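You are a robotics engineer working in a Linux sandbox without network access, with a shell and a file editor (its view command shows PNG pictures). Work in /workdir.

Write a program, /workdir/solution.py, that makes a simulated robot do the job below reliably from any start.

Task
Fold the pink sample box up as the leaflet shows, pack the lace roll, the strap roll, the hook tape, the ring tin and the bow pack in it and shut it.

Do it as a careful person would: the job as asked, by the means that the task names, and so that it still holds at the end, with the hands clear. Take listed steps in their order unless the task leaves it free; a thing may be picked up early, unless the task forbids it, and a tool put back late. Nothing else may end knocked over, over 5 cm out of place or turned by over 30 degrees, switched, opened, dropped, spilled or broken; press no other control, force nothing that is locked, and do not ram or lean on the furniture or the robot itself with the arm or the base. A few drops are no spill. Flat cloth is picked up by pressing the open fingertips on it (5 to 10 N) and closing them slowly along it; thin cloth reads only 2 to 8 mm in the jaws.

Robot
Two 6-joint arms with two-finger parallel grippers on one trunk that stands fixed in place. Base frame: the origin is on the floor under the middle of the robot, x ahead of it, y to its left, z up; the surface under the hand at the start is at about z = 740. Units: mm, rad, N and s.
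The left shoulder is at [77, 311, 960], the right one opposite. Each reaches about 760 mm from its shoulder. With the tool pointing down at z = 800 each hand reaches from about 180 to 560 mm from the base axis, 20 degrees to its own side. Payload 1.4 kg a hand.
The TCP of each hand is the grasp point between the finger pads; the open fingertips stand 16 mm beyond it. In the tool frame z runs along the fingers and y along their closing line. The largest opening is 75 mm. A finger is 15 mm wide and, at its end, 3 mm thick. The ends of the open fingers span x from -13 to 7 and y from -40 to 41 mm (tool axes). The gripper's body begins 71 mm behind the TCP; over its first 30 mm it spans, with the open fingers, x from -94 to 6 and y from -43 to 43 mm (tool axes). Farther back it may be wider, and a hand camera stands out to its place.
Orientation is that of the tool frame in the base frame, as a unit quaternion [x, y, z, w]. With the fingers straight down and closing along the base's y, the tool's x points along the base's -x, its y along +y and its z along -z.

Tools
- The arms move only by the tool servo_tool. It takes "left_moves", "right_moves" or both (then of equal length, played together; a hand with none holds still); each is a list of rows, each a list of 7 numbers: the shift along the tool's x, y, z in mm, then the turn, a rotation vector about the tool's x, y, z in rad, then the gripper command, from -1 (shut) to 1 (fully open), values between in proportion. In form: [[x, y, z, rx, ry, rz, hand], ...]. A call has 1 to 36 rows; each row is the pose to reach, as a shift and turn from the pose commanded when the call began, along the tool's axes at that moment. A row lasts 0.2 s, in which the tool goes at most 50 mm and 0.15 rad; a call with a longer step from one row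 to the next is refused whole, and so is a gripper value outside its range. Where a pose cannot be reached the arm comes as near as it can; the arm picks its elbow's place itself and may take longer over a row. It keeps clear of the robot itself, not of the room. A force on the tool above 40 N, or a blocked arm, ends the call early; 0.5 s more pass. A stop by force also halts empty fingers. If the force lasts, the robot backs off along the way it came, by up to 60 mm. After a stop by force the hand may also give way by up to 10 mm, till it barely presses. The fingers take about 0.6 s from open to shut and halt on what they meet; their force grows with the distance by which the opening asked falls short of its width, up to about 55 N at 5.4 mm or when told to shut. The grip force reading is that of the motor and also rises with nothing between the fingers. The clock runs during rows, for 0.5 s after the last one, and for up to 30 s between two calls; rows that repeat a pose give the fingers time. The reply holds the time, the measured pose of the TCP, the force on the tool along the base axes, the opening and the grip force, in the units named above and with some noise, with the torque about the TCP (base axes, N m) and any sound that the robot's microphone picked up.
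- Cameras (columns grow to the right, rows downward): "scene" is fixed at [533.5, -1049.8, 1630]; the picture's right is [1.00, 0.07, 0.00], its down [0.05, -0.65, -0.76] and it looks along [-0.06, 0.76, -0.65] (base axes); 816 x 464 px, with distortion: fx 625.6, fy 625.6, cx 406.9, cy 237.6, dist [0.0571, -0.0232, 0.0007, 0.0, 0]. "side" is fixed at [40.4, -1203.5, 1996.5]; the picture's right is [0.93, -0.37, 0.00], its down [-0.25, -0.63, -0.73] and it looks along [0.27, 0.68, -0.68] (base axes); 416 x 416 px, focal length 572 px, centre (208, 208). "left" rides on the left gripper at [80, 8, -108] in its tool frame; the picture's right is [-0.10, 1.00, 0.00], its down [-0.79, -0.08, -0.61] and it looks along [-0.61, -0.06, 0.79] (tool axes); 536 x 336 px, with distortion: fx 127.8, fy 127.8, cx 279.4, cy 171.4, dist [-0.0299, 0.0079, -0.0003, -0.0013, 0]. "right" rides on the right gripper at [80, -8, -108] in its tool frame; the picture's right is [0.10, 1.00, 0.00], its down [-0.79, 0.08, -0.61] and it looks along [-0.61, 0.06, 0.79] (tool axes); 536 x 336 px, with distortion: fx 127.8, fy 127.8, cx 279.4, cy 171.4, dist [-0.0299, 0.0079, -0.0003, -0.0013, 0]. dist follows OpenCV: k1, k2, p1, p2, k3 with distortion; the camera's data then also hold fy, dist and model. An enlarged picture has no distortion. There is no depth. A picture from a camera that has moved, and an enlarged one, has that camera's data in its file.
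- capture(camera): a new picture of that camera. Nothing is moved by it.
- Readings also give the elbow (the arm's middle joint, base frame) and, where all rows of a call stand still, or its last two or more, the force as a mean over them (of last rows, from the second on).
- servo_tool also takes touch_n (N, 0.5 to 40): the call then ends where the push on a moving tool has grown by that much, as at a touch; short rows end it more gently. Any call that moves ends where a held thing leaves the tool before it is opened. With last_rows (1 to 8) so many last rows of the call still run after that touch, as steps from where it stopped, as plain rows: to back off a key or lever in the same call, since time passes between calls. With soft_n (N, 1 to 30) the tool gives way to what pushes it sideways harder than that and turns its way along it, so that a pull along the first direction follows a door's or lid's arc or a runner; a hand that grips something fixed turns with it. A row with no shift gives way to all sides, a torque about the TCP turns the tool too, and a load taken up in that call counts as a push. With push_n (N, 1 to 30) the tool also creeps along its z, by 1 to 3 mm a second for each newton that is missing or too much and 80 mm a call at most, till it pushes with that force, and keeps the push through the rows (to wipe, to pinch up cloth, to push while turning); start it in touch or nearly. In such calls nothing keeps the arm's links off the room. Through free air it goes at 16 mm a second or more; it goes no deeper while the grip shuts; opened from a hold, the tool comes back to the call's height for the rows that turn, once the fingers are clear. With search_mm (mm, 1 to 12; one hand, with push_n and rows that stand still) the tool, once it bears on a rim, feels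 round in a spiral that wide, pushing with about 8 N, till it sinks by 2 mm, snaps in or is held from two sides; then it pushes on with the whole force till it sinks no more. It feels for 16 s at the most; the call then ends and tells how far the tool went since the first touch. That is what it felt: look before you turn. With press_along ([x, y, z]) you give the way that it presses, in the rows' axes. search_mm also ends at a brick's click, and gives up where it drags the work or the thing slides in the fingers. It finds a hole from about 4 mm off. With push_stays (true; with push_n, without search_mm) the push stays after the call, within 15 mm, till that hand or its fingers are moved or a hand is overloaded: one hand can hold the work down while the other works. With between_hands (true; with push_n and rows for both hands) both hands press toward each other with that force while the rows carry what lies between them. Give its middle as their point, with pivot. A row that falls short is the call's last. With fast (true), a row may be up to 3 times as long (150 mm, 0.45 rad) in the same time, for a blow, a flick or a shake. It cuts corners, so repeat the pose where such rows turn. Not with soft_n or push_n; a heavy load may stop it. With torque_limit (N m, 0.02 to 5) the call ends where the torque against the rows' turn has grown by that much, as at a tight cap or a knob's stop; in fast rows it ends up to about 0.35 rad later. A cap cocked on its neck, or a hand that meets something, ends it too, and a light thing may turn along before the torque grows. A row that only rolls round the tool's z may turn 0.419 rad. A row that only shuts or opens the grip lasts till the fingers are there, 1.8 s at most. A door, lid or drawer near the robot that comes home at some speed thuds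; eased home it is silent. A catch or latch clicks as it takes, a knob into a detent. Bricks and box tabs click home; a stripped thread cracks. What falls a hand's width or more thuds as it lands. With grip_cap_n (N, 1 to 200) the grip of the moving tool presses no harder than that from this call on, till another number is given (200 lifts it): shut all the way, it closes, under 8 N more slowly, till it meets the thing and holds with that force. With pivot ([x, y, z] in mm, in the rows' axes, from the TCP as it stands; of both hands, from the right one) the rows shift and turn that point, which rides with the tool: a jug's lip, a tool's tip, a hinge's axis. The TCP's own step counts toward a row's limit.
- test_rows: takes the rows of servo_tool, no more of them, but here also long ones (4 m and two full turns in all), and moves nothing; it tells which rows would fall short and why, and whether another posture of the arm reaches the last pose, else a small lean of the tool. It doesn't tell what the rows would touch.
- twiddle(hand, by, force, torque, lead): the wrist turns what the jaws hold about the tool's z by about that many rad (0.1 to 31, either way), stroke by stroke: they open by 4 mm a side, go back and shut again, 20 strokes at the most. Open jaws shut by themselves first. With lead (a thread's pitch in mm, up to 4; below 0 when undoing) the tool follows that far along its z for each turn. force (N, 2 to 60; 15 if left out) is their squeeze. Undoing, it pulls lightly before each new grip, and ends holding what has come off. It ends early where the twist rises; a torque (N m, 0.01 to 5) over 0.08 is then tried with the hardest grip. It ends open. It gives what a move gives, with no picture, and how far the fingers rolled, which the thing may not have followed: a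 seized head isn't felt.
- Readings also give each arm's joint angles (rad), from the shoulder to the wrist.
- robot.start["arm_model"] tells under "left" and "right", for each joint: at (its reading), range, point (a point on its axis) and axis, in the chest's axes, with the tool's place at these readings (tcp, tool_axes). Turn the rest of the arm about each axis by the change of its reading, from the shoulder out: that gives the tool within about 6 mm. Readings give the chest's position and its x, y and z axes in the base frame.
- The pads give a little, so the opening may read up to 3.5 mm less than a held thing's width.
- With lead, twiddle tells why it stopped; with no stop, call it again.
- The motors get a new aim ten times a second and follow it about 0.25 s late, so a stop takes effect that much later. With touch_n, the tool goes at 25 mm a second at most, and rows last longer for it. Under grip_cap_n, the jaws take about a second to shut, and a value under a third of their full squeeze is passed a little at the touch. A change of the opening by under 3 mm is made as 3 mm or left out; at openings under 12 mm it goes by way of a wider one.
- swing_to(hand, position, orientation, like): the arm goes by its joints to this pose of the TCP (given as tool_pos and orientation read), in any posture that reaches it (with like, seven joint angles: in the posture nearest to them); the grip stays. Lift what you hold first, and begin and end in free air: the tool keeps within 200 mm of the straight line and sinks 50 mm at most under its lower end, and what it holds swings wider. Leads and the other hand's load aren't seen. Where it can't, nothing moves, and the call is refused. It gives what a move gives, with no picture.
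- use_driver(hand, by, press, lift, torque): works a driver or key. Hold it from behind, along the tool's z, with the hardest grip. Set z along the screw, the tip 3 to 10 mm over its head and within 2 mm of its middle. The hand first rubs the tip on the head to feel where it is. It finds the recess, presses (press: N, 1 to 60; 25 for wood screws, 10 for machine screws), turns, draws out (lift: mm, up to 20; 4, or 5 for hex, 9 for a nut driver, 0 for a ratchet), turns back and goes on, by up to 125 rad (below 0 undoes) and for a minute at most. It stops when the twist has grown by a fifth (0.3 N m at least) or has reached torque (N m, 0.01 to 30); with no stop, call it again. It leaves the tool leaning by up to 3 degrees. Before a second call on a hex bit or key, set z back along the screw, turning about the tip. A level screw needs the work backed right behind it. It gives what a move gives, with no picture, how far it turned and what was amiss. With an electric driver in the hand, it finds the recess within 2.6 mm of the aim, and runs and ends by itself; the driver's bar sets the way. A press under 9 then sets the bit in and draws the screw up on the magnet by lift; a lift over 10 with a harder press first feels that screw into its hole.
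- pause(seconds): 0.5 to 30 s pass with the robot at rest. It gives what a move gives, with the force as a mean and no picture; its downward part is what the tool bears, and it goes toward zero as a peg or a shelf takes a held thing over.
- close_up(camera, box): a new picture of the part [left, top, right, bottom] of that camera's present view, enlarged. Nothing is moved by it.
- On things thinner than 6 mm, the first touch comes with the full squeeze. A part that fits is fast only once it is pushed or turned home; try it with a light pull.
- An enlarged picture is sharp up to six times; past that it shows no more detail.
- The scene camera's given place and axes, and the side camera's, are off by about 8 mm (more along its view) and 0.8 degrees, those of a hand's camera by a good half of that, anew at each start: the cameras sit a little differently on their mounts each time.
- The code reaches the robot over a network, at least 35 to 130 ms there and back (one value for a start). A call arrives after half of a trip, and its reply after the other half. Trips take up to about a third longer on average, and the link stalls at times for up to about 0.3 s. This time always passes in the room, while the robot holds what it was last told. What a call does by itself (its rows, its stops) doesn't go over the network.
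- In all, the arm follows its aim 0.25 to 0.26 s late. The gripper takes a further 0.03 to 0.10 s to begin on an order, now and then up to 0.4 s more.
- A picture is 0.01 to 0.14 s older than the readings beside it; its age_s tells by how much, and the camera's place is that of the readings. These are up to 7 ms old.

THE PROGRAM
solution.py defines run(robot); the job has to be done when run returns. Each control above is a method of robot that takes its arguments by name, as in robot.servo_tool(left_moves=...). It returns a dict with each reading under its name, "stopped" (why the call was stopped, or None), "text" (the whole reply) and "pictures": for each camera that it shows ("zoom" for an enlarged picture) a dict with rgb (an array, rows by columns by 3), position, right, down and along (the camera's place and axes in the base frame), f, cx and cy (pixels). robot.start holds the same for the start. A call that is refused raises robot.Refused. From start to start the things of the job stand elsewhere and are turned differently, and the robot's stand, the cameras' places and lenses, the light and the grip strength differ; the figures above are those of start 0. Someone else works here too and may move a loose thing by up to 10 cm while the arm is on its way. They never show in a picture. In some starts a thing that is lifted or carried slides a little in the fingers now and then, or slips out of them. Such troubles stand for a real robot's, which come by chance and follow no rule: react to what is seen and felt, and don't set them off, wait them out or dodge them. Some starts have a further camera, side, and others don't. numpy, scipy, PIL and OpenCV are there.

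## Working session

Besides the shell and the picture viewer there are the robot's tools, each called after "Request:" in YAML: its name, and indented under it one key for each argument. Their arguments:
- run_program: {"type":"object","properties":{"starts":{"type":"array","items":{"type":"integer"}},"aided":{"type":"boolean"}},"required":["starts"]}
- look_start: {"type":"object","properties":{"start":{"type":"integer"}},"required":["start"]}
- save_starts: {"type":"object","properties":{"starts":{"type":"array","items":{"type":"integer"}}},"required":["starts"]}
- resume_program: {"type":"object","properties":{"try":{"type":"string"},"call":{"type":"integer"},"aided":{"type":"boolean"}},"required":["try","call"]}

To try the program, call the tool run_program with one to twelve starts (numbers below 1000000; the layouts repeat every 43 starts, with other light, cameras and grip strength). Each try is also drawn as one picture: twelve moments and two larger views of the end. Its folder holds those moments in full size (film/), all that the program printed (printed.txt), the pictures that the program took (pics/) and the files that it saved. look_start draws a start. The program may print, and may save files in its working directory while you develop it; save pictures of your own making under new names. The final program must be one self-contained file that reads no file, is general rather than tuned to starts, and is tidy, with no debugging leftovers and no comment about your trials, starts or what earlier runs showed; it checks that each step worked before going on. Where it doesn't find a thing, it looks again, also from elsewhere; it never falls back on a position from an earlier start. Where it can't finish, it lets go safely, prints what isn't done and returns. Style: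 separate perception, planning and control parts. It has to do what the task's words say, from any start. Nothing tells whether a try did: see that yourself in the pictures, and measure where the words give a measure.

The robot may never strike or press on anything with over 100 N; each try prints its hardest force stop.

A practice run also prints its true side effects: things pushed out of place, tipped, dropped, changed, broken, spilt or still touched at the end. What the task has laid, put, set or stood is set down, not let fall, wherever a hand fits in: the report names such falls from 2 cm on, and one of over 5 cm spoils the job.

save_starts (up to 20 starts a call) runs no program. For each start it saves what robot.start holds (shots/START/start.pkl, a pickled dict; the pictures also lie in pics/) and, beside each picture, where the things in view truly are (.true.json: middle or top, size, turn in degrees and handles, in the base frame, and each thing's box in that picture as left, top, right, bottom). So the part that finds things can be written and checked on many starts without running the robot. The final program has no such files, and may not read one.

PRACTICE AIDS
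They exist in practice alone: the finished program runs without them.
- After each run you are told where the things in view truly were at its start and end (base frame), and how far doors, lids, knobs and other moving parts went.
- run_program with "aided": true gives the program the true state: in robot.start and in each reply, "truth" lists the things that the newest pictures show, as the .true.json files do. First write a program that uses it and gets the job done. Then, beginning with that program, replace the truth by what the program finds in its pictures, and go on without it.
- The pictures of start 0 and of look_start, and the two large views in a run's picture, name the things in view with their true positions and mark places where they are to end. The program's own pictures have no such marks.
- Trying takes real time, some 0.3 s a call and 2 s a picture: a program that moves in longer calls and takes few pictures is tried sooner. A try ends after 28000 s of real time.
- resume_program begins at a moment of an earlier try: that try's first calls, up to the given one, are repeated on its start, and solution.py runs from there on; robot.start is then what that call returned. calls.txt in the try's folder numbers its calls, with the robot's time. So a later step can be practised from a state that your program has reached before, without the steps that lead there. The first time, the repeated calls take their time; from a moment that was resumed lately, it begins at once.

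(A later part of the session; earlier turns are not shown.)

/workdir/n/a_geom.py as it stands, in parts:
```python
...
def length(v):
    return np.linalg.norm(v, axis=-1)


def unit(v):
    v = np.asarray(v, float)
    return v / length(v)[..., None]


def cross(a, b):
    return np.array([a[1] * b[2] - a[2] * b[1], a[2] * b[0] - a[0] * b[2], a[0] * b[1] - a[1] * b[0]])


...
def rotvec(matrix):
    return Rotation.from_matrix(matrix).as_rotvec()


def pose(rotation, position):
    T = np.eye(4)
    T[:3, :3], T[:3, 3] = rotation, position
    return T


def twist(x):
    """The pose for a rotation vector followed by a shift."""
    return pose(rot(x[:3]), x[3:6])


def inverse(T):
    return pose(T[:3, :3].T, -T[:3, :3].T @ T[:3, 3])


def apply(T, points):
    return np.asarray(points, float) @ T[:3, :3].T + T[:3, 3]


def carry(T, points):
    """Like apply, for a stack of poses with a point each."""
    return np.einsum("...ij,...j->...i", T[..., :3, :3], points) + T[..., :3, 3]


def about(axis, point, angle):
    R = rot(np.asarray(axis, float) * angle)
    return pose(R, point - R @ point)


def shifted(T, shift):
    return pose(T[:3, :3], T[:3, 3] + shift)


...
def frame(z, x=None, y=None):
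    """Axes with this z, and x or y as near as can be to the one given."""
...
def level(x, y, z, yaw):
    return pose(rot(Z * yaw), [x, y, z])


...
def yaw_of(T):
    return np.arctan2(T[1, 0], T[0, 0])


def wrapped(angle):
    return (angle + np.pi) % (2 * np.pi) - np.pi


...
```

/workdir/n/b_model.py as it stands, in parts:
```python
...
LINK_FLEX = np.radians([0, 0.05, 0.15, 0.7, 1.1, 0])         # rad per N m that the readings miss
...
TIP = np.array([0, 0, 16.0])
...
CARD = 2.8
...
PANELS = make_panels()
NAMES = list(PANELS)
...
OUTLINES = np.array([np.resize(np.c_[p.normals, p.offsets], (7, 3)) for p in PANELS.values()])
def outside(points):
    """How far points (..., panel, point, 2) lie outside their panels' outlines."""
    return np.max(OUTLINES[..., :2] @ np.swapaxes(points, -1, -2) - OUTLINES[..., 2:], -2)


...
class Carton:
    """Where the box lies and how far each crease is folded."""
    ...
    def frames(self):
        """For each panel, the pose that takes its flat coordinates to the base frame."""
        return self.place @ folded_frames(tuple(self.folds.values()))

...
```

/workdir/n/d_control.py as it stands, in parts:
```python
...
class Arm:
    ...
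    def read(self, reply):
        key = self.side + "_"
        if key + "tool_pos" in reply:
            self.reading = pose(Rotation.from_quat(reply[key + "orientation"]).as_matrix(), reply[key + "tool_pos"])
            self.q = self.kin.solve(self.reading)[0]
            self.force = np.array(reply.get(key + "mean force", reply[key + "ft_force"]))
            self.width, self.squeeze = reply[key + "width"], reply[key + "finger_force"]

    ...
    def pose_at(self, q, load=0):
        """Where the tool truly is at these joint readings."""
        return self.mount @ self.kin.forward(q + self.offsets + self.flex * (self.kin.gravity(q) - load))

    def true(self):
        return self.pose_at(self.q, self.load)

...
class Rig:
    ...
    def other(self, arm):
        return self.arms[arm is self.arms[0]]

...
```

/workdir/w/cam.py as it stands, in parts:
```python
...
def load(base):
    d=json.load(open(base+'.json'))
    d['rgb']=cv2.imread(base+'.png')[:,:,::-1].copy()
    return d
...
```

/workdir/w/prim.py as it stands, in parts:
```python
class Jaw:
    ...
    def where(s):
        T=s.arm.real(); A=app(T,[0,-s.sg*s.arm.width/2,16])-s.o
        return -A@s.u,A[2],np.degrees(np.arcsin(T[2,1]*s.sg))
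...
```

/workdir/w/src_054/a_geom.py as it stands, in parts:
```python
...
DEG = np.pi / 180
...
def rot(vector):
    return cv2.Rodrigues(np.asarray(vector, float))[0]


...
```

View /workdir/w/m.png

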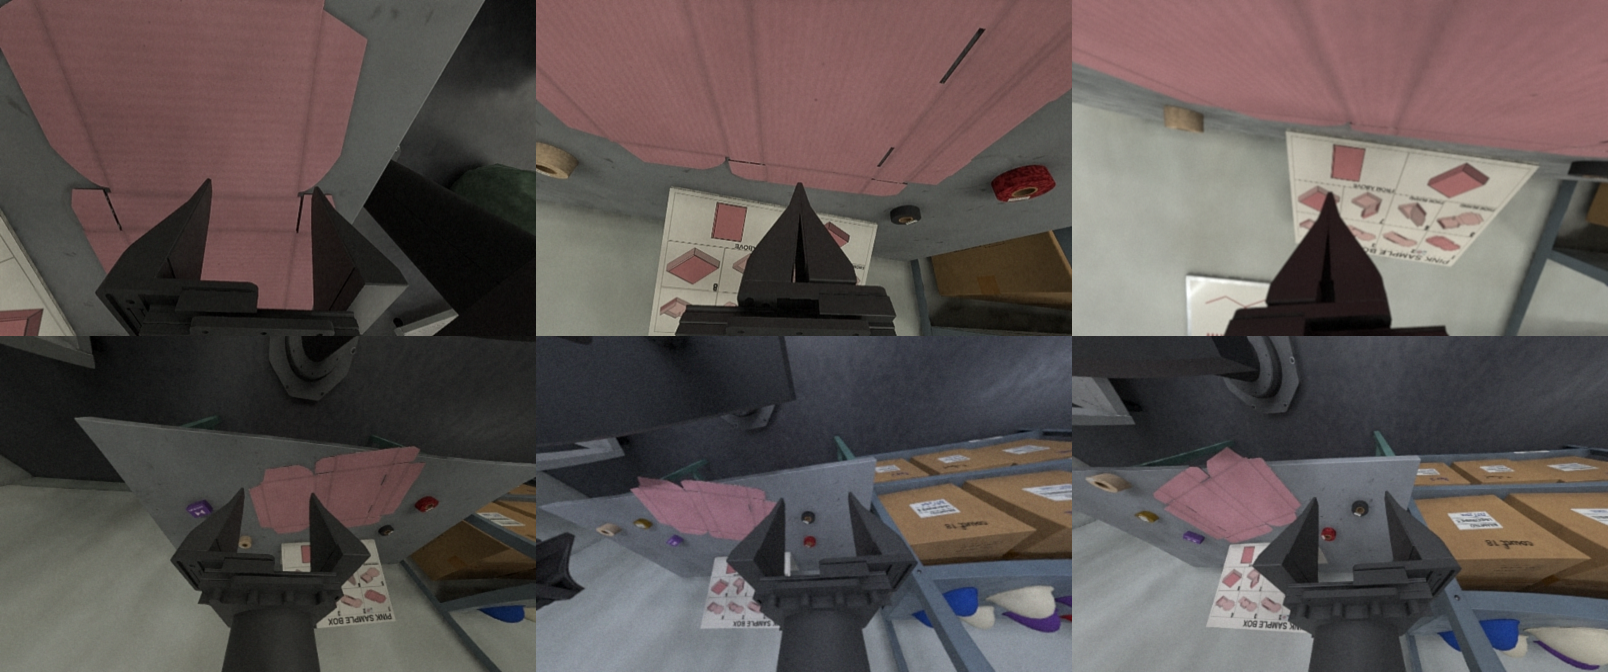

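```bash
cd /workdir; cat > w/col.py <<'P'
import pickle,json,numpy as np,cv2
np.set_printoptions(precision=2,suppress=True,linewidth=200)
rows={}; crops=[]
for s in range(20):
    st=pickle.load(open(f'shots/{s}/start.pkl','rb'))
    for side in ('left','right'):
        im=st['pictures'][side]['rgb'].astype(float)
        for t in json.load(open(f'shots/{s}/pics/000_{side}.true.json'))['things']:
            if t['name'] in ('lace roll','strap roll','hook tape','ring tin','bow pack'):
                l,tp,r,b=t['box']
                if r-l<20 or l<6 or r>528 or tp<6: continue
                c=im[tp-5:b+5,l-5:r+5]
                crops.append((t['name'],cv2.resize(c.astype(np.uint8),(64,64),interpolation=cv2.INTER_CUBIC)))
        a=np.log((im[...,0]+4)/(im[...,1]+4)); bb=np.log((im[...,2]+4)/(im[...,1]+4))
        m=cv2.erode(((a>0.2)&(bb>-0.12)&(bb<0.4)&(im[...,1]>40)).astype(np.uint8),np.ones((5,5)))
        if m.sum()>500:
            ring=(cv2.dilate(m,np.ones((19,19)))>0)&(cv2.dilate(m,np.ones((11,11)))==0)&(im[...,1]>0.7*np.median(im[m>0][:,1]))
            P=np.median(im[m>0],0); T=np.median(im[ring],0)
            print(s,side[0],P,T,np.log(P[[0,2]]/P[1]),np.log(T[[0,2]]/T[1]),np.log(P/T),np.std(a[m>0]).round(3))
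out=[]
for n in ('lace roll','strap roll','hook tape','ring tin','bow pack'):
    c=[x for k,x in crops if k==n][:18]; out.append(np.hstack(c+[c[0]*0]*(18-len(c))))
cv2.imwrite('w/m.png',np.vstack(out)[...,::-1])
P
python3 w/col.py
```

```text
Traceback (most recent call last):
  File "/workdir/w/col.py", line 10, in <module>
    l,tp,r,b=t['box']
             ~^^^^^^^
KeyError: 'box'
```

View /workdir/w/m.png

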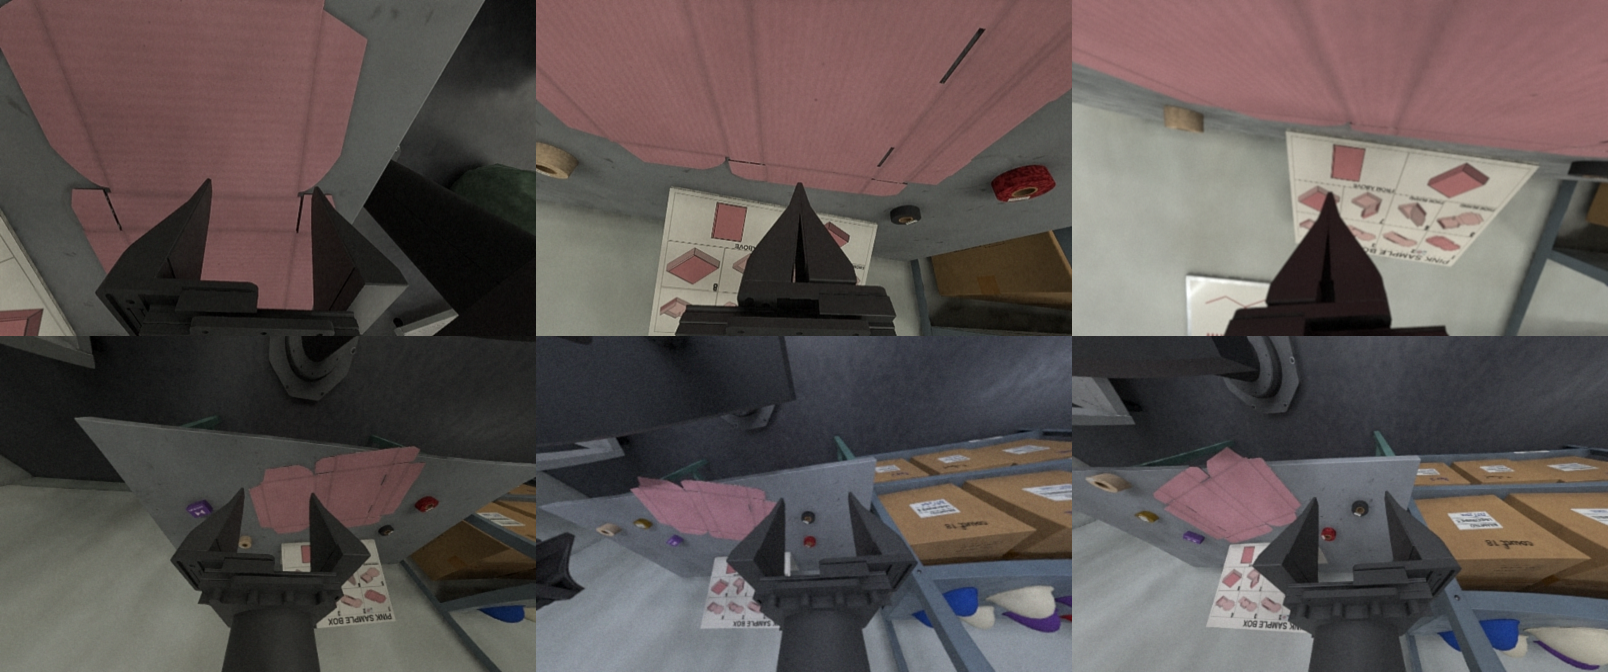

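```bash
cd /workdir; sed -i "s/'bow pack'):$/'bow pack') and 'box' in t:/; s/^for n in \(.*\) and 'box' in t:/for n in \1:/" w/col.py; python3 w/col.py | awk 'NR%2==1'
```

```text
0 l [163. 117. 118.] [116. 117. 114.] [0.33 0.01] [-0.01 -0.03] [0.34 0.   0.03] 0.014
1 l [125.  82.  82.] [89. 84. 81.] [0.42 0.  ] [ 0.06 -0.04] [ 0.34 -0.02  0.01] 0.023
2 l [107.  72.  72.] [100.  95.  91.] [0.4 0. ] [ 0.05 -0.04] [ 0.07 -0.28 -0.23] 0.019
3 l [160. 116. 122.] [109. 111. 112.] [0.32 0.05] [-0.02  0.01] [0.38 0.04 0.09] 0.016
4 l [133.  92.  91.] [133. 124. 113.] [ 0.37 -0.01] [ 0.07 -0.09] [ 0.   -0.3  -0.22] 0.02
5 l [138. 101. 116.] [ 92.  96. 106.] [0.31 0.14] [-0.04  0.1 ] [0.41 0.05 0.09] 0.017
6 l [145. 105. 108.] [111. 112. 111.] [0.32 0.03] [-0.01 -0.01] [ 0.27 -0.06 -0.03] 0.012
7 l [146. 105. 108.] [ 98. 101. 100.] [0.33 0.03] [-0.03 -0.01] [0.4  0.04 0.08] 0.014
8 l [130.  91.  96.] [90. 90. 92.] [0.36 0.05] [0.   0.02] [0.37 0.01 0.04] 0.014
9 l [121.  81.  80.] [141. 129. 117.] [ 0.4  -0.01] [ 0.09 -0.1 ] [-0.15 -0.47 -0.38] 0.028
10 l [133.  94.  98.] [91. 91. 92.] [0.35 0.04] [0.   0.01] [0.38 0.03 0.06] 0.016
11 l [117.  82.  84.] [86. 86. 86.] [0.36 0.02] [0. 0.] [ 0.31 -0.05 -0.02] 0.024
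12 l [133.  95.  97.] [89. 90. 89.] [0.34 0.02] [-0.01 -0.01] [0.4  0.05 0.09] 0.016
13 l [124.  88.  95.] [87. 87. 91.] [0.34 0.08] [0.   0.04] [0.35 0.01 0.04] 0.014
14 l [146. 106. 116.] [ 99. 102. 108.] [0.32 0.09] [-0.03  0.06] [0.39 0.04 0.07] 0.016
15 l [134.  90.  88.] [92. 89. 85.] [ 0.4  -0.02] [ 0.03 -0.05] [0.38 0.01 0.03] 0.022
16 l [156. 116. 125.] [141. 137. 134.] [0.3  0.07] [ 0.03 -0.02] [ 0.1  -0.17 -0.07] 0.015
17 l [137.  90.  88.] [98. 91. 86.] [ 0.42 -0.02] [ 0.07 -0.06] [ 0.34 -0.01  0.02] 0.022
18 l [155. 109. 116.] [106. 105. 107.] [0.35 0.06] [0.01 0.02] [0.38 0.04 0.08] 0.014
19 l [179. 124. 129.] [125. 121. 121.] [0.37 0.04] [0.03 0.  ] [0.36 0.02 0.06] 0.015
```

View /workdir/w/m.png

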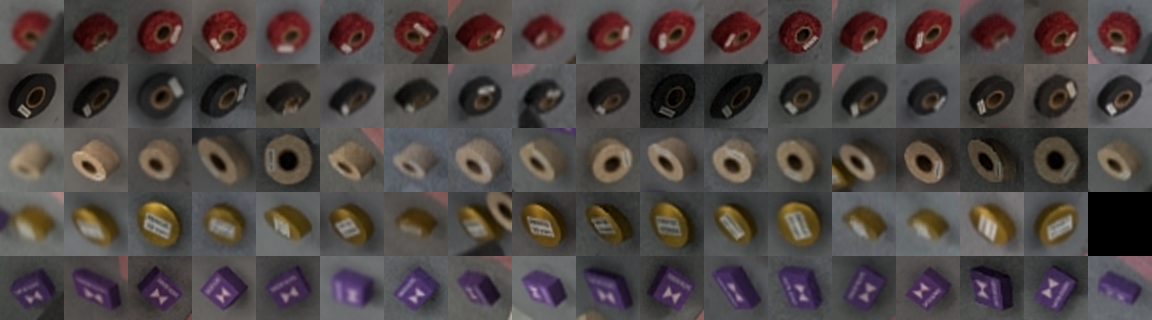

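```bash
cd /workdir; cat > n/c_see.py <<'P'


# ---------------------------------------------------------------------------
# Perception: pictures from the hands' cameras
# ---------------------------------------------------------------------------

# Colours as (log red/green, log blue/green), with the table as grey.
COLOURS = {"table": (0, 0), "card": (0.35, 0.05), "lace roll": (1.25, 0.05), "hook tape": (0.17, -0.27),
           "ring tin": (0.24, -1.0), "bow pack": (0.45, 0.85)}


def gripper_parts(width):
    """The gripper as its camera sees it: convex parts, by their corners in the tool frame."""
    finger = [(8, -1, 17), (8, 4, 17), (-8, -1, 17), (-8, 4, 17), (8, -1, -70), (8, 25, -62), (-90, -1, -70),
              (-90, 12, -70), (-50, 16, -45)]
    body = [(x, y, z) for x in (8, -94) for y in (-46, 46) for z in (-68, -100)]
    wrist = [(x, y, z) for x in (-5, -85) for y in (-40, 40) for z in (-100, -125)]
    return [[(x, side * (width / 2 + y), z) for x, y, z in finger] for side in (1, -1)] + [body, wrist]


class View:
    """An undistorted picture from a hand's camera, and the arm's readings at that time."""

    def __init__(self, picture, arm):
        self.arm, self.q, self.width = arm, arm.q, arm.width
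        self.f, self.centre = picture["f"], np.array([picture["cx"], picture["cy"]])
        axes = Rotation.from_matrix(np.stack([picture[key] for key in ("right", "down", "along")], 1)).as_matrix()
        self.seat = inverse(arm.reading) @ pose(axes, picture["position"])
        self.rgb = cv2.GaussianBlur(picture["rgb"].astype(np.float32), (0, 0), 0.7)
        self.free = np.ones(self.rgb.shape[:2], np.uint8)
        self.renew()
        for part in gripper_parts(self.width):
            self.cover(apply(self.tool, part), 0.045 * self.f)

    def renew(self):
        """Take the arm's present calibration and its camera's colour cast into account."""
        self.tool = self.arm.pose_at(self.q)
        self.camera = self.tool @ self.seat @ self.arm.eye
        logs = np.log(self.rgb + 6)
        self.chroma = logs[..., ::2] - logs[..., 1:2] - self.arm.cast.astype(np.float32)
        self.brightness = logs.mean(2)
        red, blue = np.moveaxis(self.chroma, 2, 0)
        foreign = np.maximum(np.abs(blue - 0.04) - 0.17, red - 0.75)
        self.pink = np.clip((red - 0.04) / 0.26, 0, 1) * np.clip(1 - foreign / 0.1, 0, 1)

    def project(self, points):
        """Pixels and depths."""
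        local = apply(inverse(self.camera), points)
        return self.f * local[..., :2] / np.maximum(local[..., 2:], 1) + self.centre, local[..., 2]

    def rays(self, pixels):
        flat = (pixels - self.centre) / self.f
        return np.concatenate([flat, np.ones_like(flat[..., :1])], -1) @ self.camera[:3, :3].T

    def cover(self, corners, margin):
        """Leave a convex body out of account."""
        pixels, depths = self.project(corners)
        if depths.min() > 5:
            hull = cv2.convexHull(np.int32(np.clip(pixels, -5000, 5000)))
            cv2.fillConvexPoly(self.free, hull, 0)
            cv2.polylines(self.free, [hull], True, 0, int(2 * margin) + 1)

    def cover_balls(self, balls):
        around = unit([v for v in itertools.product((-1, 0, 1), repeat=3) if any(v)])
        for ball in balls:
            self.cover(ball[:3] + ball[3] * around, 2)

    def sample(self, image, pixels):
        """The image's values at these pixels (an array of rows); NaN where nothing can be seen."""
        u, v = np.moveaxis(pixels.astype(np.float32), -1, 0)
        values = cv2.remap(image, u, v, cv2.INTER_LINEAR, borderMode=cv2.BORDER_REPLICATE)
        values[cv2.remap(self.free, u, v, cv2.INTER_NEAREST) == 0] = np.nan
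        return values

    def from_above(self, image, points):
        pixels, depths = self.project(points)
        return self.sample(image, np.where(depths[..., None] > 20, pixels, -9))


def plane_grid(xs, ys, height):
    return np.stack(np.broadcast_arrays(xs[:, None], ys[None, :], float(height)), -1)


def best_matches(scores, template, turns, count=1):
    """The best (score, row, column, turn) at which a square template fits a map, at most one for each turn."""
    half, found = len(template) // 2, []
    padded = np.pad(np.nan_to_num(scores).astype(np.float32), half)
    for turn in turns:
        turned = cv2.warpAffine(template.astype(np.float32), cv2.getRotationMatrix2D((half, half), turn, 1), template.shape)
        response = cv2.matchTemplate(padded, turned, cv2.TM_CCORR) / np.abs(template).sum()
        found.append((response.max(), *np.unravel_index(response.argmax(), response.shape), turn))
    chosen = []
    for match in sorted(found, reverse=True):
        if len(chosen) < count and all(abs(wrapped((match[3] - other[3]) * DEG)) > 25 * DEG for other in chosen):
            chosen.append(match)
    return chosen


def with_rim(shape, width):
    """A template of a shape (1) with a rim (-1) around it."""
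    grown = cv2.dilate(shape.astype(np.uint8), cv2.getStructuringElement(cv2.MORPH_ELLIPSE, (2 * width + 1,) * 2))
    return 2.0 * shape - grown


# ---------------------------------------------------------------------------
# Perception: the carton, by the edges of its panels
# ---------------------------------------------------------------------------

def cut_edges():
    """Points along the cut edges as (panel, x, y, direction x, direction y); which sides of each panel are cut."""
    samples, cut = [], np.zeros(OUTLINES.shape[:2], bool)
    for index, panel in enumerate(PANELS.values()):
        flags = []
        for start, end, normal in zip(panel.corners, np.roll(panel.corners, -1, 0), panel.normals):
            count = max(1, int(length(end - start) / 5))
            points = start + np.outer((np.arange(count) + 0.5) / count, end - start)
            bare = outside(points + 0.3 * normal).min(0) > 0
            flags.append(bare.mean() > 0.5)
            on_tab = (points[:, 1] < -176) & (np.abs(np.abs(points[:, 0]) - 56) < 21)
            samples += [(index, *point, *unit(end - start)) for point in points[bare & ~on_tab & flags[-1]]]
        cut[index] = np.resize(flags, cut.shape[1])
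    return np.array(samples), cut


EDGES, CUT_SIDES = cut_edges()
# Each panel as a solid: planes (n, d), and whether each is pink. A cut shows the bare card.
SOLIDS = np.array([np.vstack([np.insert(sides, 2, 0, 1), [0, 0, 1, CARD], [0, 0, -1, 0]]) for sides in OUTLINES])
PINK_SIDES = np.c_[~CUT_SIDES, np.ones((len(PANELS), 2), bool)]


def hangs_on(name, crease):
    return name is not None and (name == crease or hangs_on(PANELS[name].parent, crease))


TURNED_BY = np.array([[hangs_on(name, crease) and crease != "base" for crease in NAMES] for name in NAMES])


def cast_rays(carton, origin, rays):
    """For each ray the panel that it meets first (-1: none), and whether it shows pink there."""
    normals = SOLIDS[..., :3] @ np.swapaxes(carton.frames[:, :3, :3], 1, 2)
    inside = SOLIDS[..., 3] + np.sum(normals * (carton.frames[:, None, :3, 3] - origin), -1)
    rates = normals.astype(np.float32) @ rays.reshape(-1, 3).T.astype(np.float32) + np.float32(1e-12)
    reach = inside[..., None].astype(np.float32) / rates
    entries = np.where(rates < 0, reach, -np.inf)
    near = entries.max(1)
    near[(near > np.where(rates > 0, reach, np.inf).min(1)) | (near < 0)] = np.inf
    first, each = near.argmin(0), np.arange(near.shape[1])
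    hit = np.isfinite(near[first, each])
    pink = hit & PINK_SIDES[first, entries[first, :, each].argmax(1)]
    return np.where(hit, first, -1).reshape(rays.shape[:-1]), pink.reshape(rays.shape[:-1])


class EdgeMatches:
    """Where, across each edge that should be in view, the picture looks as the model says it should."""

    HALF = 7            # pixels to either side of an edge that are compared

    def __init__(self, view, carton, pivot, reach):
        panels = EDGES[:, 0].astype(int)
        points = carry(carton.frames[panels], np.c_[EDGES[:, 1:3], np.full(len(EDGES), CARD / 2)])
        along = np.einsum("nij,nj->ni", carton.frames[panels, :3, :2], EDGES[:, 3:])
        pixels, depths = view.project(points)
        tangents = view.project(points + along)[0] - pixels
        keep = (depths > 40) & (length(tangents) * depths > 0.2 * view.f) & np.isfinite(view.sample(view.pink, pixels[None])[0])
        panels, points, pixels, depths = panels[keep], points[keep], pixels[keep], depths[keep]
        normals = unit(tangents[keep] @ [[0, 1], [-1, 0]])
        self.count = 0
        if len(panels) < 8:
            return

        def across(steps):
            return pixels[:, None] + normals[:, None] * steps[:, None]

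        fine = np.arange(-self.HALF - 2, self.HALF + 2.1, 0.5)
        hits, pink = cast_rays(carton, view.camera[:3, 3], view.rays(across(fine)))
        blur = np.exp(-0.5 * ((fine[:, None] - np.arange(-self.HALF, self.HALF + 1)) / 1.15) ** 2)
        expected = pink @ (blur / blur.sum(0))
        contrast = np.minimum(np.sum(expected ** 2, 1), np.sum((1 - expected) ** 2, 1))
        keep = (contrast > 0.5) & np.any(hits[:, np.abs(fine) < 2.6] == panels[:, None], 1)
        seen = view.sample(view.pink, across(np.arange(-reach - self.HALF - 1, reach + self.HALF + 2)))[keep]
        windows = np.lib.stride_tricks.sliding_window_view(seen, 2 * self.HALF + 1, 1)
        misfit = np.sum((windows - expected[keep, None]) ** 2, 2) / contrast[keep, None]
        before, here, after = misfit[:, :-2], misfit[:, 1:-1], misfit[:, 2:]
        dips = (here <= before) & (here < after)
        self.quality = np.where(dips, np.clip(1 - here, 0, 1), 0)
        self.offsets = np.arange(-reach, reach + 1) + np.where(dips, 0.5 * (before - after) / (before + after - 2 * here + 1e-9), 0)
        self.judged = np.isfinite(before + after)[:, reach]
        self.panels, self.pixels, self.count = panels[keep], pixels[keep], int(self.judged.sum())

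        # How each edge point moves across its edge with the box's turn about the pivot, its shift and each fold.
        points, normals = points[keep], normals[keep]
        slope = np.c_[normals * view.f, -np.sum(normals * (self.pixels - view.centre), 1)] / depths[keep, None] @ view.camera[:3, :3].T
        axes = np.einsum("pij,pj->pi", carton.frames[:, :3, :3], [panel.axis for panel in PANELS.values()])
        creases = carry(carton.frames, np.array([panel.crease for panel in PANELS.values()]))
        folding = np.sum(np.cross(axes, points[:, None] - creases) * slope[:, None], 2) * DEG * TURNED_BY[self.panels]
        self.slopes = np.c_[np.cross(points - pivot, slope), slope, folding]

    def assign(self, change, spread):
        """After a change of the model: how sure each edge's match is, and its offset."""
        weights = self.quality ** 2 * np.exp(-0.5 * ((self.offsets - (self.slopes @ change)[:, None]) / spread) ** 2)
        total = weights.sum(1) + 1e-12
        return total / (total + 0.15), np.sum(weights * self.offsets, 1) / total


class Fit:
    """The carton fitted to a view. `doubt` holds the prior's spreads: turn about `pivot`, shift, folds."""

    def __init__(self, view, prior, doubt, pivot, start=None, rough=False):
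        self.view, self.prior, self.doubt, self.pivot = view, prior, doubt, pivot
        self.x = np.zeros(len(doubt))
        if start is not None:
            move = start.place @ inverse(prior.place)
            self.x = np.r_[rotvec(move[:3, :3]), apply(move, pivot) - pivot, [start.folds[n] - prior.folds[n] for n in NAMES]]
        self.covariance, self.share, self.score, self.support = np.diag(doubt ** 2), 0.0, -np.inf, np.zeros(len(NAMES))
        self.refine(((16, 12, 9), (8, 6, 4), (4, 3, 2)) if rough else ((5, 4, 3), (3, 2, 1.5)))

    @property
    def carton(self):
        turn = rot(self.x[:3])
        move = pose(turn, self.pivot - turn @ self.pivot + self.x[3:6])
        return Carton(move @ self.prior.place, {name: self.prior.folds[name] + d for name, d in zip(NAMES, self.x[6:])})

    def refine(self, rounds=((2, 1.5, 1.2),)):
        for spreads in rounds:
            matches = EdgeMatches(self.view, self.carton, self.pivot + self.x[3:6], int(2 * spreads[0]) + 2)
            if matches.count < 8:
                return self
            change = np.zeros(len(self.x))
            for spread in np.repeat(spreads, 2):
                sure, offsets = matches.assign(change, spread)
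                weighted = matches.slopes.T * sure / (1.5 + 0.5 * spread) ** 2
                self.covariance = np.linalg.inv(weighted @ matches.slopes + np.diag(self.doubt ** -2))
                change = self.covariance @ (weighted @ offsets - self.x / self.doubt ** 2)
            self.x = self.x + change
        sure = matches.assign(change, 1.5)[0] * matches.judged
        self.share = sure.sum() / matches.count / 0.85
        self.support = np.bincount(matches.panels, sure, len(NAMES))
        self.score = sure.sum() - 0.3 * matches.count - 0.1 * self.stray_pixels() - 0.5 * np.sum((self.x / self.doubt) ** 2)
        return self

    def stray_pixels(self):
        """How many cells of a coarse grid are pink in the model but not in the picture, or the other way round."""
        view, (rows, columns) = self.view, self.view.free.shape
        pixels = np.stack(np.meshgrid(np.arange(2, columns, 6), np.arange(2, rows, 6)), -1)
        pink = cast_rays(self.carton, view.camera[:3, 3], view.rays(pixels))[1]
        self.stray = np.nansum(np.abs(view.sample(view.pink, pixels) - pink) > 0.7) / max(150, pink.sum())
        return self.stray * max(150, pink.sum())

    @property
    def good(self):
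        return self.share > 0.5 and self.support.sum() > 18 and self.stray < 0.25


def likely_places(view, carton, height, turns):
    """Places at which the carton's outline, as it shows from this view, covers the pink in the picture."""
    cell, middle = 6, apply(carton.place, [0, 60, 0])
    around = np.arange(-55, 56) * cell
    rays = plane_grid(middle[0] + around, middle[1] + around, height) - view.camera[:3, 3]
    template = with_rim(cast_rays(carton, view.camera[:3, 3], rays)[0] >= 0, 5)
    grid = plane_grid(np.arange(150, 760, cell), np.arange(-450, 520, cell), height)
    matches = best_matches(2 * view.from_above(view.pink, grid) - 1, template, turns, 3)
    return [shifted(about(Z, middle, turn * DEG) @ carton.place, (grid[row, column] - middle) * [1, 1, 0])
            for _, row, column, turn in matches]


# ---------------------------------------------------------------------------
# Perception: the arms' calibration on the flat blank
# ---------------------------------------------------------------------------

class Calibration:
    """Finds how each arm truly stands: its mount, its joints' offsets and flex, and its camera's seat."""

    SPREADS = np.r_[[0.05] * 6, [0.008] * 3, [3.5] * 3, [0.006] * 3, [3] * 3, 0.3 * LINK_FLEX + 1e-5]
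    SCATTER = np.diag(np.r_[[0.2 * DEG] * 3, [0.5] * 3] ** 2)       # what this model leaves unexplained

    def __init__(self, arms, height):
        self.arms, self.height = arms, height
        self.values = np.zeros(len(self.SPREADS) * len(arms) + 1)
        self.sightings, self.places = [], []

    def add(self, fit):
        """Take in one sighting of the blank. If it disagrees with the others, the blank has been moved."""
        view, place = fit.view, fit.carton.place
        whiten = np.linalg.inv(np.linalg.cholesky(fit.covariance[:6, :6] + self.SCATTER))
        sighting = [view, inverse(place) @ view.camera, whiten, len(self.places) - 1]
        self.sightings.append(sighting)
        before = self.values, self.places
        if not self.places or self.solve().max() > 7:
            self.values, self.places = before[0], before[1] + [[*place[:2, 3], yaw_of(place)]]
            sighting[3] += 1
            self.solve()

    def set(self, values):
        for arm, x in zip(self.arms, values[:-1].reshape(len(self.arms), -1) * self.SPREADS):
            arm.offsets, arm.eye, arm.mount, arm.flex = x[:6], twist(x[6:12]), twist(x[12:18]), LINK_FLEX + x[18:]
            arm.mount[:3, 3] += arm.kin.origin - arm.mount[:3, :3] @ arm.kin.origin

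    def misses(self, values, places):
        self.set(values)
        rows = []
        for arm in self.arms:
            mine = [s for s in self.sightings if s[0].arm is arm]
            if mine:
                blanks = [level(x, y, self.height + 10 * values[-1], yaw) for x, y, yaw in places]
                seen = np.array([blanks[epoch] @ camera for _, camera, _, epoch in mine]) @ inverse(mine[0][0].seat @ arm.eye)
                tools = arm.pose_at(np.array([s[0].q for s in mine]))
                miss = np.c_[rotvec(tools[:, :3, :3] @ np.swapaxes(seen[:, :3, :3], 1, 2)), tools[:, :3, 3] - seen[:, :3, 3]]
                rows.append(np.einsum("nij,nj->ni", np.array([s[2] for s in mine]), miss))
        return np.vstack(rows)

    def solve(self):
        """Fit all sightings; gives each one's miss, in standard deviations."""
        count, scale = len(self.values), np.array([10, 10, 0.03])

        def residuals(x):
            return np.r_[self.misses(x[:count], x[count:].reshape(-1, 3) * scale).ravel(), x[:count]]

        x = least_squares(residuals, np.r_[self.values, np.ravel(self.places / scale)], method="lm", xtol=1e-4, ftol=1e-4).x
        self.values, self.places = x[:count], list(x[count:].reshape(-1, 3) * scale)
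        self.miss = length(self.misses(self.values, self.places))
        return self.miss

    @property
    def blank(self):
        x, y, yaw = self.places[-1]
        return level(x, y, self.height + 10 * self.values[-1], yaw)
P
cat > w/tc.py <<'P'
import sys,pickle,time
exec(''.join(open('/workdir/n/%s.py'%n).read() for n in ('a_geom','b_model','c_see','d_control')))
np.set_printoptions(precision=2,suppress=True,linewidth=200)
D=pickle.load(open('/workdir/runs/007_start0/cal.pkl','rb')); st=D['start']
arms={s:Arm(s,st) for s in ('left','right')}
for a in arms.values(): a.eye=np.eye(4); a.cast=np.array([0.0,-0.03])
def view(d):
    a=arms[d['side']]; a.reading=d['T']; a.q=a.kin.solve(d['T'])[0]; a.width=d['w']; return View(d['c'],a)
print(len(EDGES))
v=view(D['data'][0]); t=time.time()
for p in likely_places(v,Carton(level(430,60,740,0)),740,range(0,360,4)): print(p[:3,3],yaw_of(p)/DEG)
print(time.time()-t)
cal=Calibration(list(arms.values()),740); blank=level(466,69,740,-167*DEG)
sel=eval(sys.argv[1])
for i in sel:
    v=view(D['data'][i]); t=time.time()
    f=Fit(v,Carton(blank),np.r_[[3*DEG]*3,[15]*3,[0.05]*len(NAMES)],v.tool[:3,3],rough=True).refine(((5,4,3),(3,2,1.5),(2,1.5,1.2)))
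    t1=time.time()
    if f.good: cal.add(f); blank=cal.blank
    print(i,f.good,'%.2f %.0f %.2f'%(f.share,f.support.sum(),f.stray),f.x[:3]/DEG,f.x[3:6],np.sqrt(np.diag(f.covariance))[3:6],'%.2f %.2f'%(t1-t,time.time()-t1),len(cal.places),cal.miss.max().round(1))
print(cal.miss,blank[:3,3],yaw_of(blank)/DEG)
for a in arms.values(): print(a.offsets/DEG,a.eye[:3,3],rotvec(a.eye[:3,:3])/DEG,a.flex/DEG)
out=np.array([(inverse(blank)@arms[d['side']].pose_at(arms[d['side']].kin.solve(d['T'])[0])@pose(np.eye(3),TIP))[:3,3] for d in D['data']])
if len(sys.argv)>2: np.save('/workdir/w/ref.npy',out)
e=out-np.load('/workdir/w/ref.npy'); print('tip rms',np.sqrt((e**2).mean(0)),'max',abs(e).max(0))
P
export OMP_NUM_THREADS=1 OPENBLAS_NUM_THREADS=1; python3 w/tc.py 'range(60)' save | awk 'NR<9||NR%5==0||NR>63'; python3 w/tc.py 'list(range(0,60,5))+list(range(2,60,5))' | tail -4
```

```text
358
[461.53  52.69 740.  ] -167.99999999999997
[482.35 -83.42 740.  ] 8.0
[ 533.27 -156.54  740.  ] 36.0
0.16266250610351562
0 True 0.93 75 0.01 [-4.55  2.41 -0.43] [  1.79 -12.7    0.26] [2.35 1.28 1.67] 0.05 0.05 1 0.2
1 True 0.99 100 0.00 [-0.67  0.63  0.01] [-3.28  2.12  1.66] [0.3  0.97 0.72] 0.04 0.06 1 0.7
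2 True 1.01 126 0.02 [-0.77  0.45 -0.69] [-6.88 -6.47 -5.9 ] [0.83 0.46 1.61] 0.08 0.07 1 1.8
4 True 1.00 69 0.06 [ 0.1  -0.19 -0.16] [ 3.67 -1.55  0.44] [1.09 0.71 1.71] 0.04 0.07 1 2.7
9 True 0.98 158 0.02 [-0.13  0.   -0.1 ] [ 1.59 -1.13  0.13] [0.38 0.71 0.58] 0.08 0.05 1 3.9
14 True 0.95 167 0.01 [ 0.19  0.25 -0.14] [ 2.98 -1.91 -0.29] [0.46 0.34 0.7 ] 0.09 0.06 1 4.3
19 True 0.98 129 0.05 [-0.1   0.19  0.17] [0.97 0.48 1.27] [0.41 0.79 1.43] 0.09 0.06 1 4.9
24 True 0.86 71 0.02 [-0.28  0.45 -0.07] [ 2.61 -1.05  0.76] [0.89 1.86 4.15] 0.04 0.07 1 4.7
29 True 1.02 115 0.00 [0.23 0.25 0.13] [-11.63  -9.52  -0.77] [0.38 0.41 0.88] 0.07 0.23 3 15.9
34 True 0.87 111 0.04 [0.27 0.3  0.51] [-0.65  3.81 -0.54] [0.83 0.74 0.33] 0.09 0.43 8 15.9
39 True 0.81 110 0.01 [ 0.16  0.51 -0.02] [ 1.78 -5.78 -0.33] [0.61 0.38 0.5 ] 0.07 0.54 13 15.9
44 True 0.98 59 0.03 [ 0.3  -0.35 -0.26] [-1.92 -2.23 -0.9 ] [6.92 6.38 9.36] 0.04 0.70 18 15.9
49 True 0.89 115 0.03 [0.03 0.25 0.08] [ 3.78  1.59 -1.26] [1.54 0.9  0.52] 0.05 0.92 23 15.9
54 True 0.98 57 0.14 [-0.07 -0.19 -0.03] [ 0.39 -2.81 -1.2 ] [4.33 2.02 1.05] 0.04 1.15 28 15.9
58 True 0.95 108 0.03 [-0.14 -0.04 -0.25] [-2.63 -3.45 -0.52] [0.39 0.53 1.08] 0.08 1.40 32 15.9
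59 True 0.87 116 0.05 [-0.22  0.53 -0.03] [ 4.45 -1.96  0.4 ] [1.71 1.29 0.6 ] 0.07 1.46 33 15.9
[ 2.02  1.72  0.43  0.68  0.93  0.82  0.88  0.86  0.97  0.65  0.57  0.32  0.96  0.34  0.48  1.31  0.5   0.28  0.47  0.74  0.13  0.66  2.49  1.31  0.18  0.39  1.14  0.41  0.84  1.08  1.97  4.56  1.37
  1.5   1.62  1.62  2.12  2.56  1.89  1.53  2.39  2.29  2.65  0.32  2.01  1.22  1.67  1.06  2.22  1.71  1.09  2.87  1.63  2.01  2.4   2.18  1.07  4.15 15.87  1.46] [457.57  68.71 742.71] -167.21397373268965
[-0.18 -0.52  0.65  1.15  0.68  0.22] [ 3.04 -2.48  3.83] [0.79 0.43 0.18] [ 0.    0.04  0.13  0.79  0.88 -0.  ]
[ 6.28  0.42 -1.11 -3.19 -2.68 -1.18] [-0.09  2.92  3.78] [-0.25  0.53  0.24] [0.   0.05 0.15 0.56 1.19 0.  ]
tip rms [0. 0. 0.] max [0. 0. 0.]
[1.3  0.89 1.66 1.01 1.49 1.21 1.46 1.39 1.98 1.04 3.45 0.77 1.71 1.33 2.1  1.51 0.71 1.58 1.99 1.69 2.27 1.23 1.31 4.2 ] [465.21  89.26 742.18] -164.7481058219232
[-2.57 -0.64  0.87  1.06  0.77  0.13] [ 2.93 -4.31  4.37] [0.76 0.4  0.16] [0.   0.05 0.14 0.7  1.01 0.  ]
[ 1.83  0.02 -1.   -3.12 -2.4  -1.27] [0.12 3.26 3.4 ] [-0.21  0.45  0.29] [0.   0.05 0.13 0.48 1.18 0.  ]
tip rms [ 9.71 35.47  1.02] max [26.76 62.61  1.83]
```

```bash
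cd /workdir; python3 - <<'P'
s=open('n/c_see.py').read()
a=s.index('    def add(self, fit):'); b=s.index('    def set(self, values):')
s=s[:a]+'''    def add(self, fit):
        """Take in one sighting of the blank. Two running that disagree with the rest mean that it has been moved."""
        view, place = fit.view, fit.carton.place
        whiten = np.linalg.inv(np.linalg.cholesky(fit.covariance[:6, :6] + self.SCATTER))
        sighting = [view, inverse(place) @ view.camera, whiten, len(self.places) - 1]
        self.sightings.append(sighting)
        before = self.values, self.places
        misses = self.solve() if self.places else None
        if misses is not None and misses.max() < 7:
            self.doubted = False
            return
        self.values, self.places = before
        if self.doubted:
            self.places = self.places + [[*place[:2, 3], yaw_of(place)]]
            sighting[3] += 1
        else:
            self.sightings.pop(int(misses.argmax()))
        self.doubted = not self.doubted
        self.solve()

'''+s[b:]
s=s.replace("self.sightings, self.places = [], []","self.sightings, self.places, self.doubted = [], [], True")
a=s.index('    def misses(self'); b=s.index('    def solve(self):\n        """Fit all')
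s=s[:a]+'''    def misses(self, values, places):
        self.set(values)
        blanks = [level(x, y, self.height + 10 * values[-1], yaw) for x, y, yaw in places]
        rows = np.zeros((len(self.sightings), 6))
        for arm in self.arms:
            mine = [i for i, sighting in enumerate(self.sightings) if sighting[0].arm is arm]
            if mine:
                views, cameras, whiten, epochs = zip(*(self.sightings[i] for i in mine))
                seen = np.array([blanks[epoch] for epoch in epochs]) @ cameras @ inverse(views[0].seat @ arm.eye)
                tools = arm.pose_at(np.array([view.q for view in views]))
                miss = np.c_[rotvec(tools[:, :3, :3] @ np.swapaxes(seen[:, :3, :3], 1, 2)), tools[:, :3, 3] - seen[:, :3, 3]]
                rows[mine] = np.einsum("nij,nj->ni", whiten, miss)
        return rows

'''+s[b:]
s=s.replace("np.r_[[0.05] * 6, [0.008] * 3,","np.r_[[0.012] * 3, [0.045] * 3, [0.008] * 3,")
open('n/c_see.py','w').write(s)
P
cat > w/draw.py <<'P'
def overlay(view,cartons,scale=1):
    im=np.clip(view.rgb*1.3,0,255).astype(np.uint8).copy(); im[view.free==0]//=2
    for c,col in zip(cartons,[(0,255,0),(0,160,255),(255,255,0)]):
        if c is None: continue
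        p=EDGES[:,0].astype(int); P=carry(c.frames[p],np.c_[EDGES[:,1:3],np.full(len(EDGES),CARD/2)]); u,d=view.project(P)
        hit=cast_rays(c,view.camera[:3,3],P-view.camera[:3,3])[0]
        for (a,b),z,h,k in zip(u,d,hit,p):
            if z>30 and abs(a)<2000 and abs(b)<2000 and h in(k,-1): cv2.circle(im,(int(round(a)),int(round(b))),1 if col[2]==0 and col[0]==0 else 0,col,-1)
    return cv2.resize(im,(int(536*scale),int(336*scale)),interpolation=cv2.INTER_AREA)
def sheet(ims,cols,labels=None):
    ims=[i.copy() for i in ims]
    for i,l in zip(ims,labels or []): cv2.putText(i,str(l),(4,14),0,0.45,(255,255,0),1)
    while len(ims)%cols: ims.append(ims[0]*0)
    cv2.imwrite('/workdir/w/m.png',np.vstack([np.hstack(ims[i:i+cols]) for i in range(0,len(ims),cols)])[...,::-1])
P
python3 - <<'P'
s=open('/workdir/w/tc.py').read()
s=s.replace("for i in sel:","exec(open('/workdir/w/draw.py').read()); ims=[]\nfor i in sel:").replace("    t1=time.time()\n","    t1=time.time()\n    if i in (27,28,31,44): ims.append(overlay(v,[f.carton,f.prior]))\n")
s+="\nif ims: sheet(ims,2)\n"
open('/workdir/w/tc.py','w').write(s)
P
export OMP_NUM_THREADS=1 OPENBLAS_NUM_THREADS=1;  python3 w/tc.py 'range(60)' save | awk 'NR>32&&NR<39||NR>64'; cp w/m.png w/m2.png; for sel in 'list(range(0,60,5))+list(range(2,60,5))' 'list(range(1,60,5))+list(range(4,60,5))' 'list(range(3,60,4))'; do python3 w/tc.py "$sel" | tail -1; done; cp w/m2.png w/m.png
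```

```text
27 True 0.97 151 0.02 [ 0.2   0.17 -0.15] [ 2.51 -0.19  0.51] [0.6  0.33 0.42] 0.08 0.08 1 4.5
28 True 1.02 88 0.04 [ 1.01 -2.17 -0.03] [11.84  5.99 10.79] [0.85 1.02 0.69] 0.04 0.15 1 4.5
29 True 1.02 115 0.00 [ 0.16  0.1  -0.1 ] [ 0.21 -0.7  -0.31] [0.35 0.41 0.82] 0.07 0.08 1 4.7
30 True 0.89 84 0.10 [-2.53  1.46 -1.37] [-27.28 -14.93   1.3 ] [1.17 1.04 4.43] 0.05 0.14 1 4.7
31 True 0.95 81 0.00 [ 0.98 -0.91  1.77] [-0.41  4.27 -8.05] [1.03 1.55 1.49] 0.03 0.16 1 4.7
32 True 0.99 72 0.01 [ 0.05 -0.13 -0.04] [ 3.41 -6.49 -4.59] [2.59 1.88 0.76] 0.03 0.10 1 4.7
59 True 0.86 121 0.05 [-0.16  0.4  -0.13] [ 3.77 -1.15  0.47] [1.66 1.21 0.54] 0.08 0.14 1 4.7
[1.55 4.71 1.06 1.56 1.47 1.31 1.39 2.4  2.01 1.21 2.09 1.67 2.22 0.94 1.56 1.18 1.51 1.66 2.2  1.97 0.41 1.99 1.3  1.66 2.28 1.51 0.88 4.49 1.97 1.18 1.32 1.58 1.48 1.65 1.17 1.48 1.43 1.23 1.96
 1.48 1.28 1.71 2.92 0.83 1.65 1.18 0.96 1.13 1.57 2.17 1.39 3.01 1.95 1.1  1.12 0.81 1.58 1.09 2.3 ] [466.59  83.21 743.03] -165.4345288303515
[-1.33  0.05  0.25  1.56  0.59  0.35] [ 3.1  -4.2   4.96] [0.78 0.45 0.18] [0.   0.05 0.12 0.77 1.12 0.  ]
[ 0.91  0.22 -0.93 -3.06 -2.72 -1.24] [0.09 3.22 3.47] [-0.22  0.44  0.28] [ 0.    0.07  0.09  0.64  1.18 -0.  ]
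tip rms [0. 0. 0.] max [0. 0. 0.]
tip rms [0.51 0.4  0.48] max [1.33 1.07 1.16]
tip rms [0.48 0.32 0.65] max [0.9  1.05 1.24]
tip rms [0.95 0.74 1.36] max [2.13 1.41 3.69]
```

View /workdir/w/m.png

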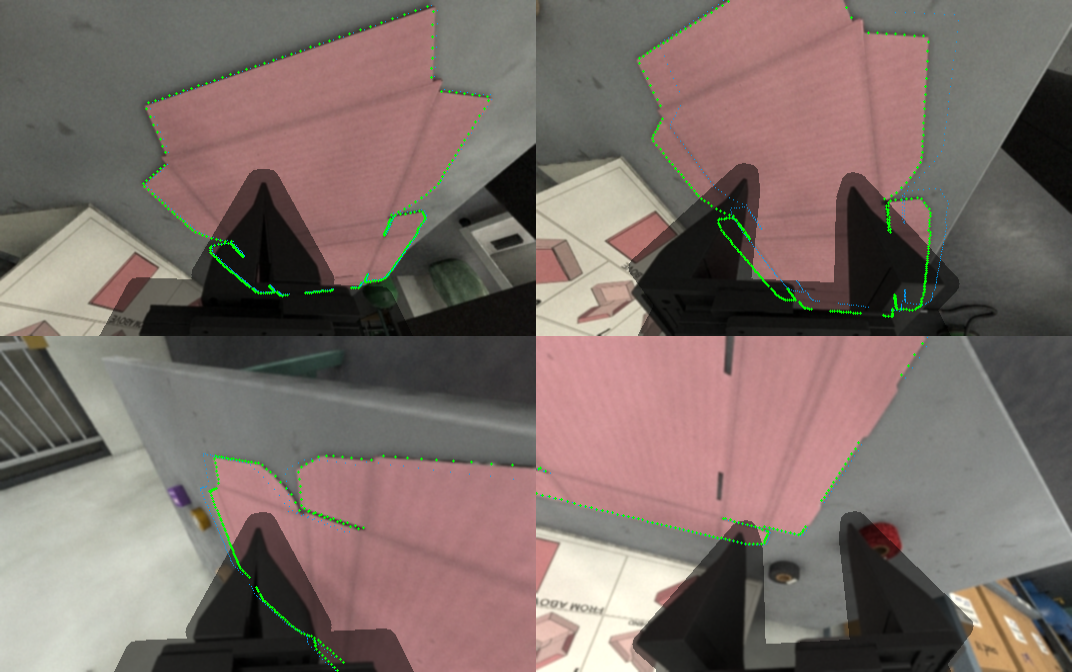

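```bash
cd /workdir; cat >> w/tc.py <<'P'
L,R=arms['left'],arms['right']
R.offsets = np.radians([-0.61, 0.1, -0.69, -3.54, -2.57, -1.31]); R.mount = twist(np.r_[np.radians([-0.09, -1.06, 0.12]), 2.15, -5.32, -1.5]); R.flex = np.radians([0, 0.06, 0.14, 0.57, 1.36, 0])
L.offsets = np.radians([-0.44, -0.2, -0.05, 1.4, 0.69, 0.19]); L.mount = twist(np.r_[np.radians([0.16, -0.74, -0.27]), 18.77, 0.48, -2.77]); L.flex = np.radians([0, 0.04, 0.17, 0.84, 1.01, 0])
old=np.array([(inverse(D['B']*1)@arms[d['side']].pose_at(arms[d['side']].kin.solve(d['T'])[0])@pose(np.eye(3),TIP))[:3,3] for d in D['data']])
print(D['B'][:3,3],yaw_of(D['B'])/DEG)
for sl in (slice(0,30),slice(30,60)): print('new-old',(out-old)[sl].mean(0),(out-old)[sl].std(0))
P
export OMP_NUM_THREADS=1 OPENBLAS_NUM_THREADS=1;  python3 w/tc.py 'range(60)' | tail -3
```

```text
[466.  69. 741.] -167.0
new-old [ 0.2  -0.4   0.36] [0.45 0.14 0.44]
new-old [-0.2  -0.06  0.57] [0.2  0.36 0.27]
```

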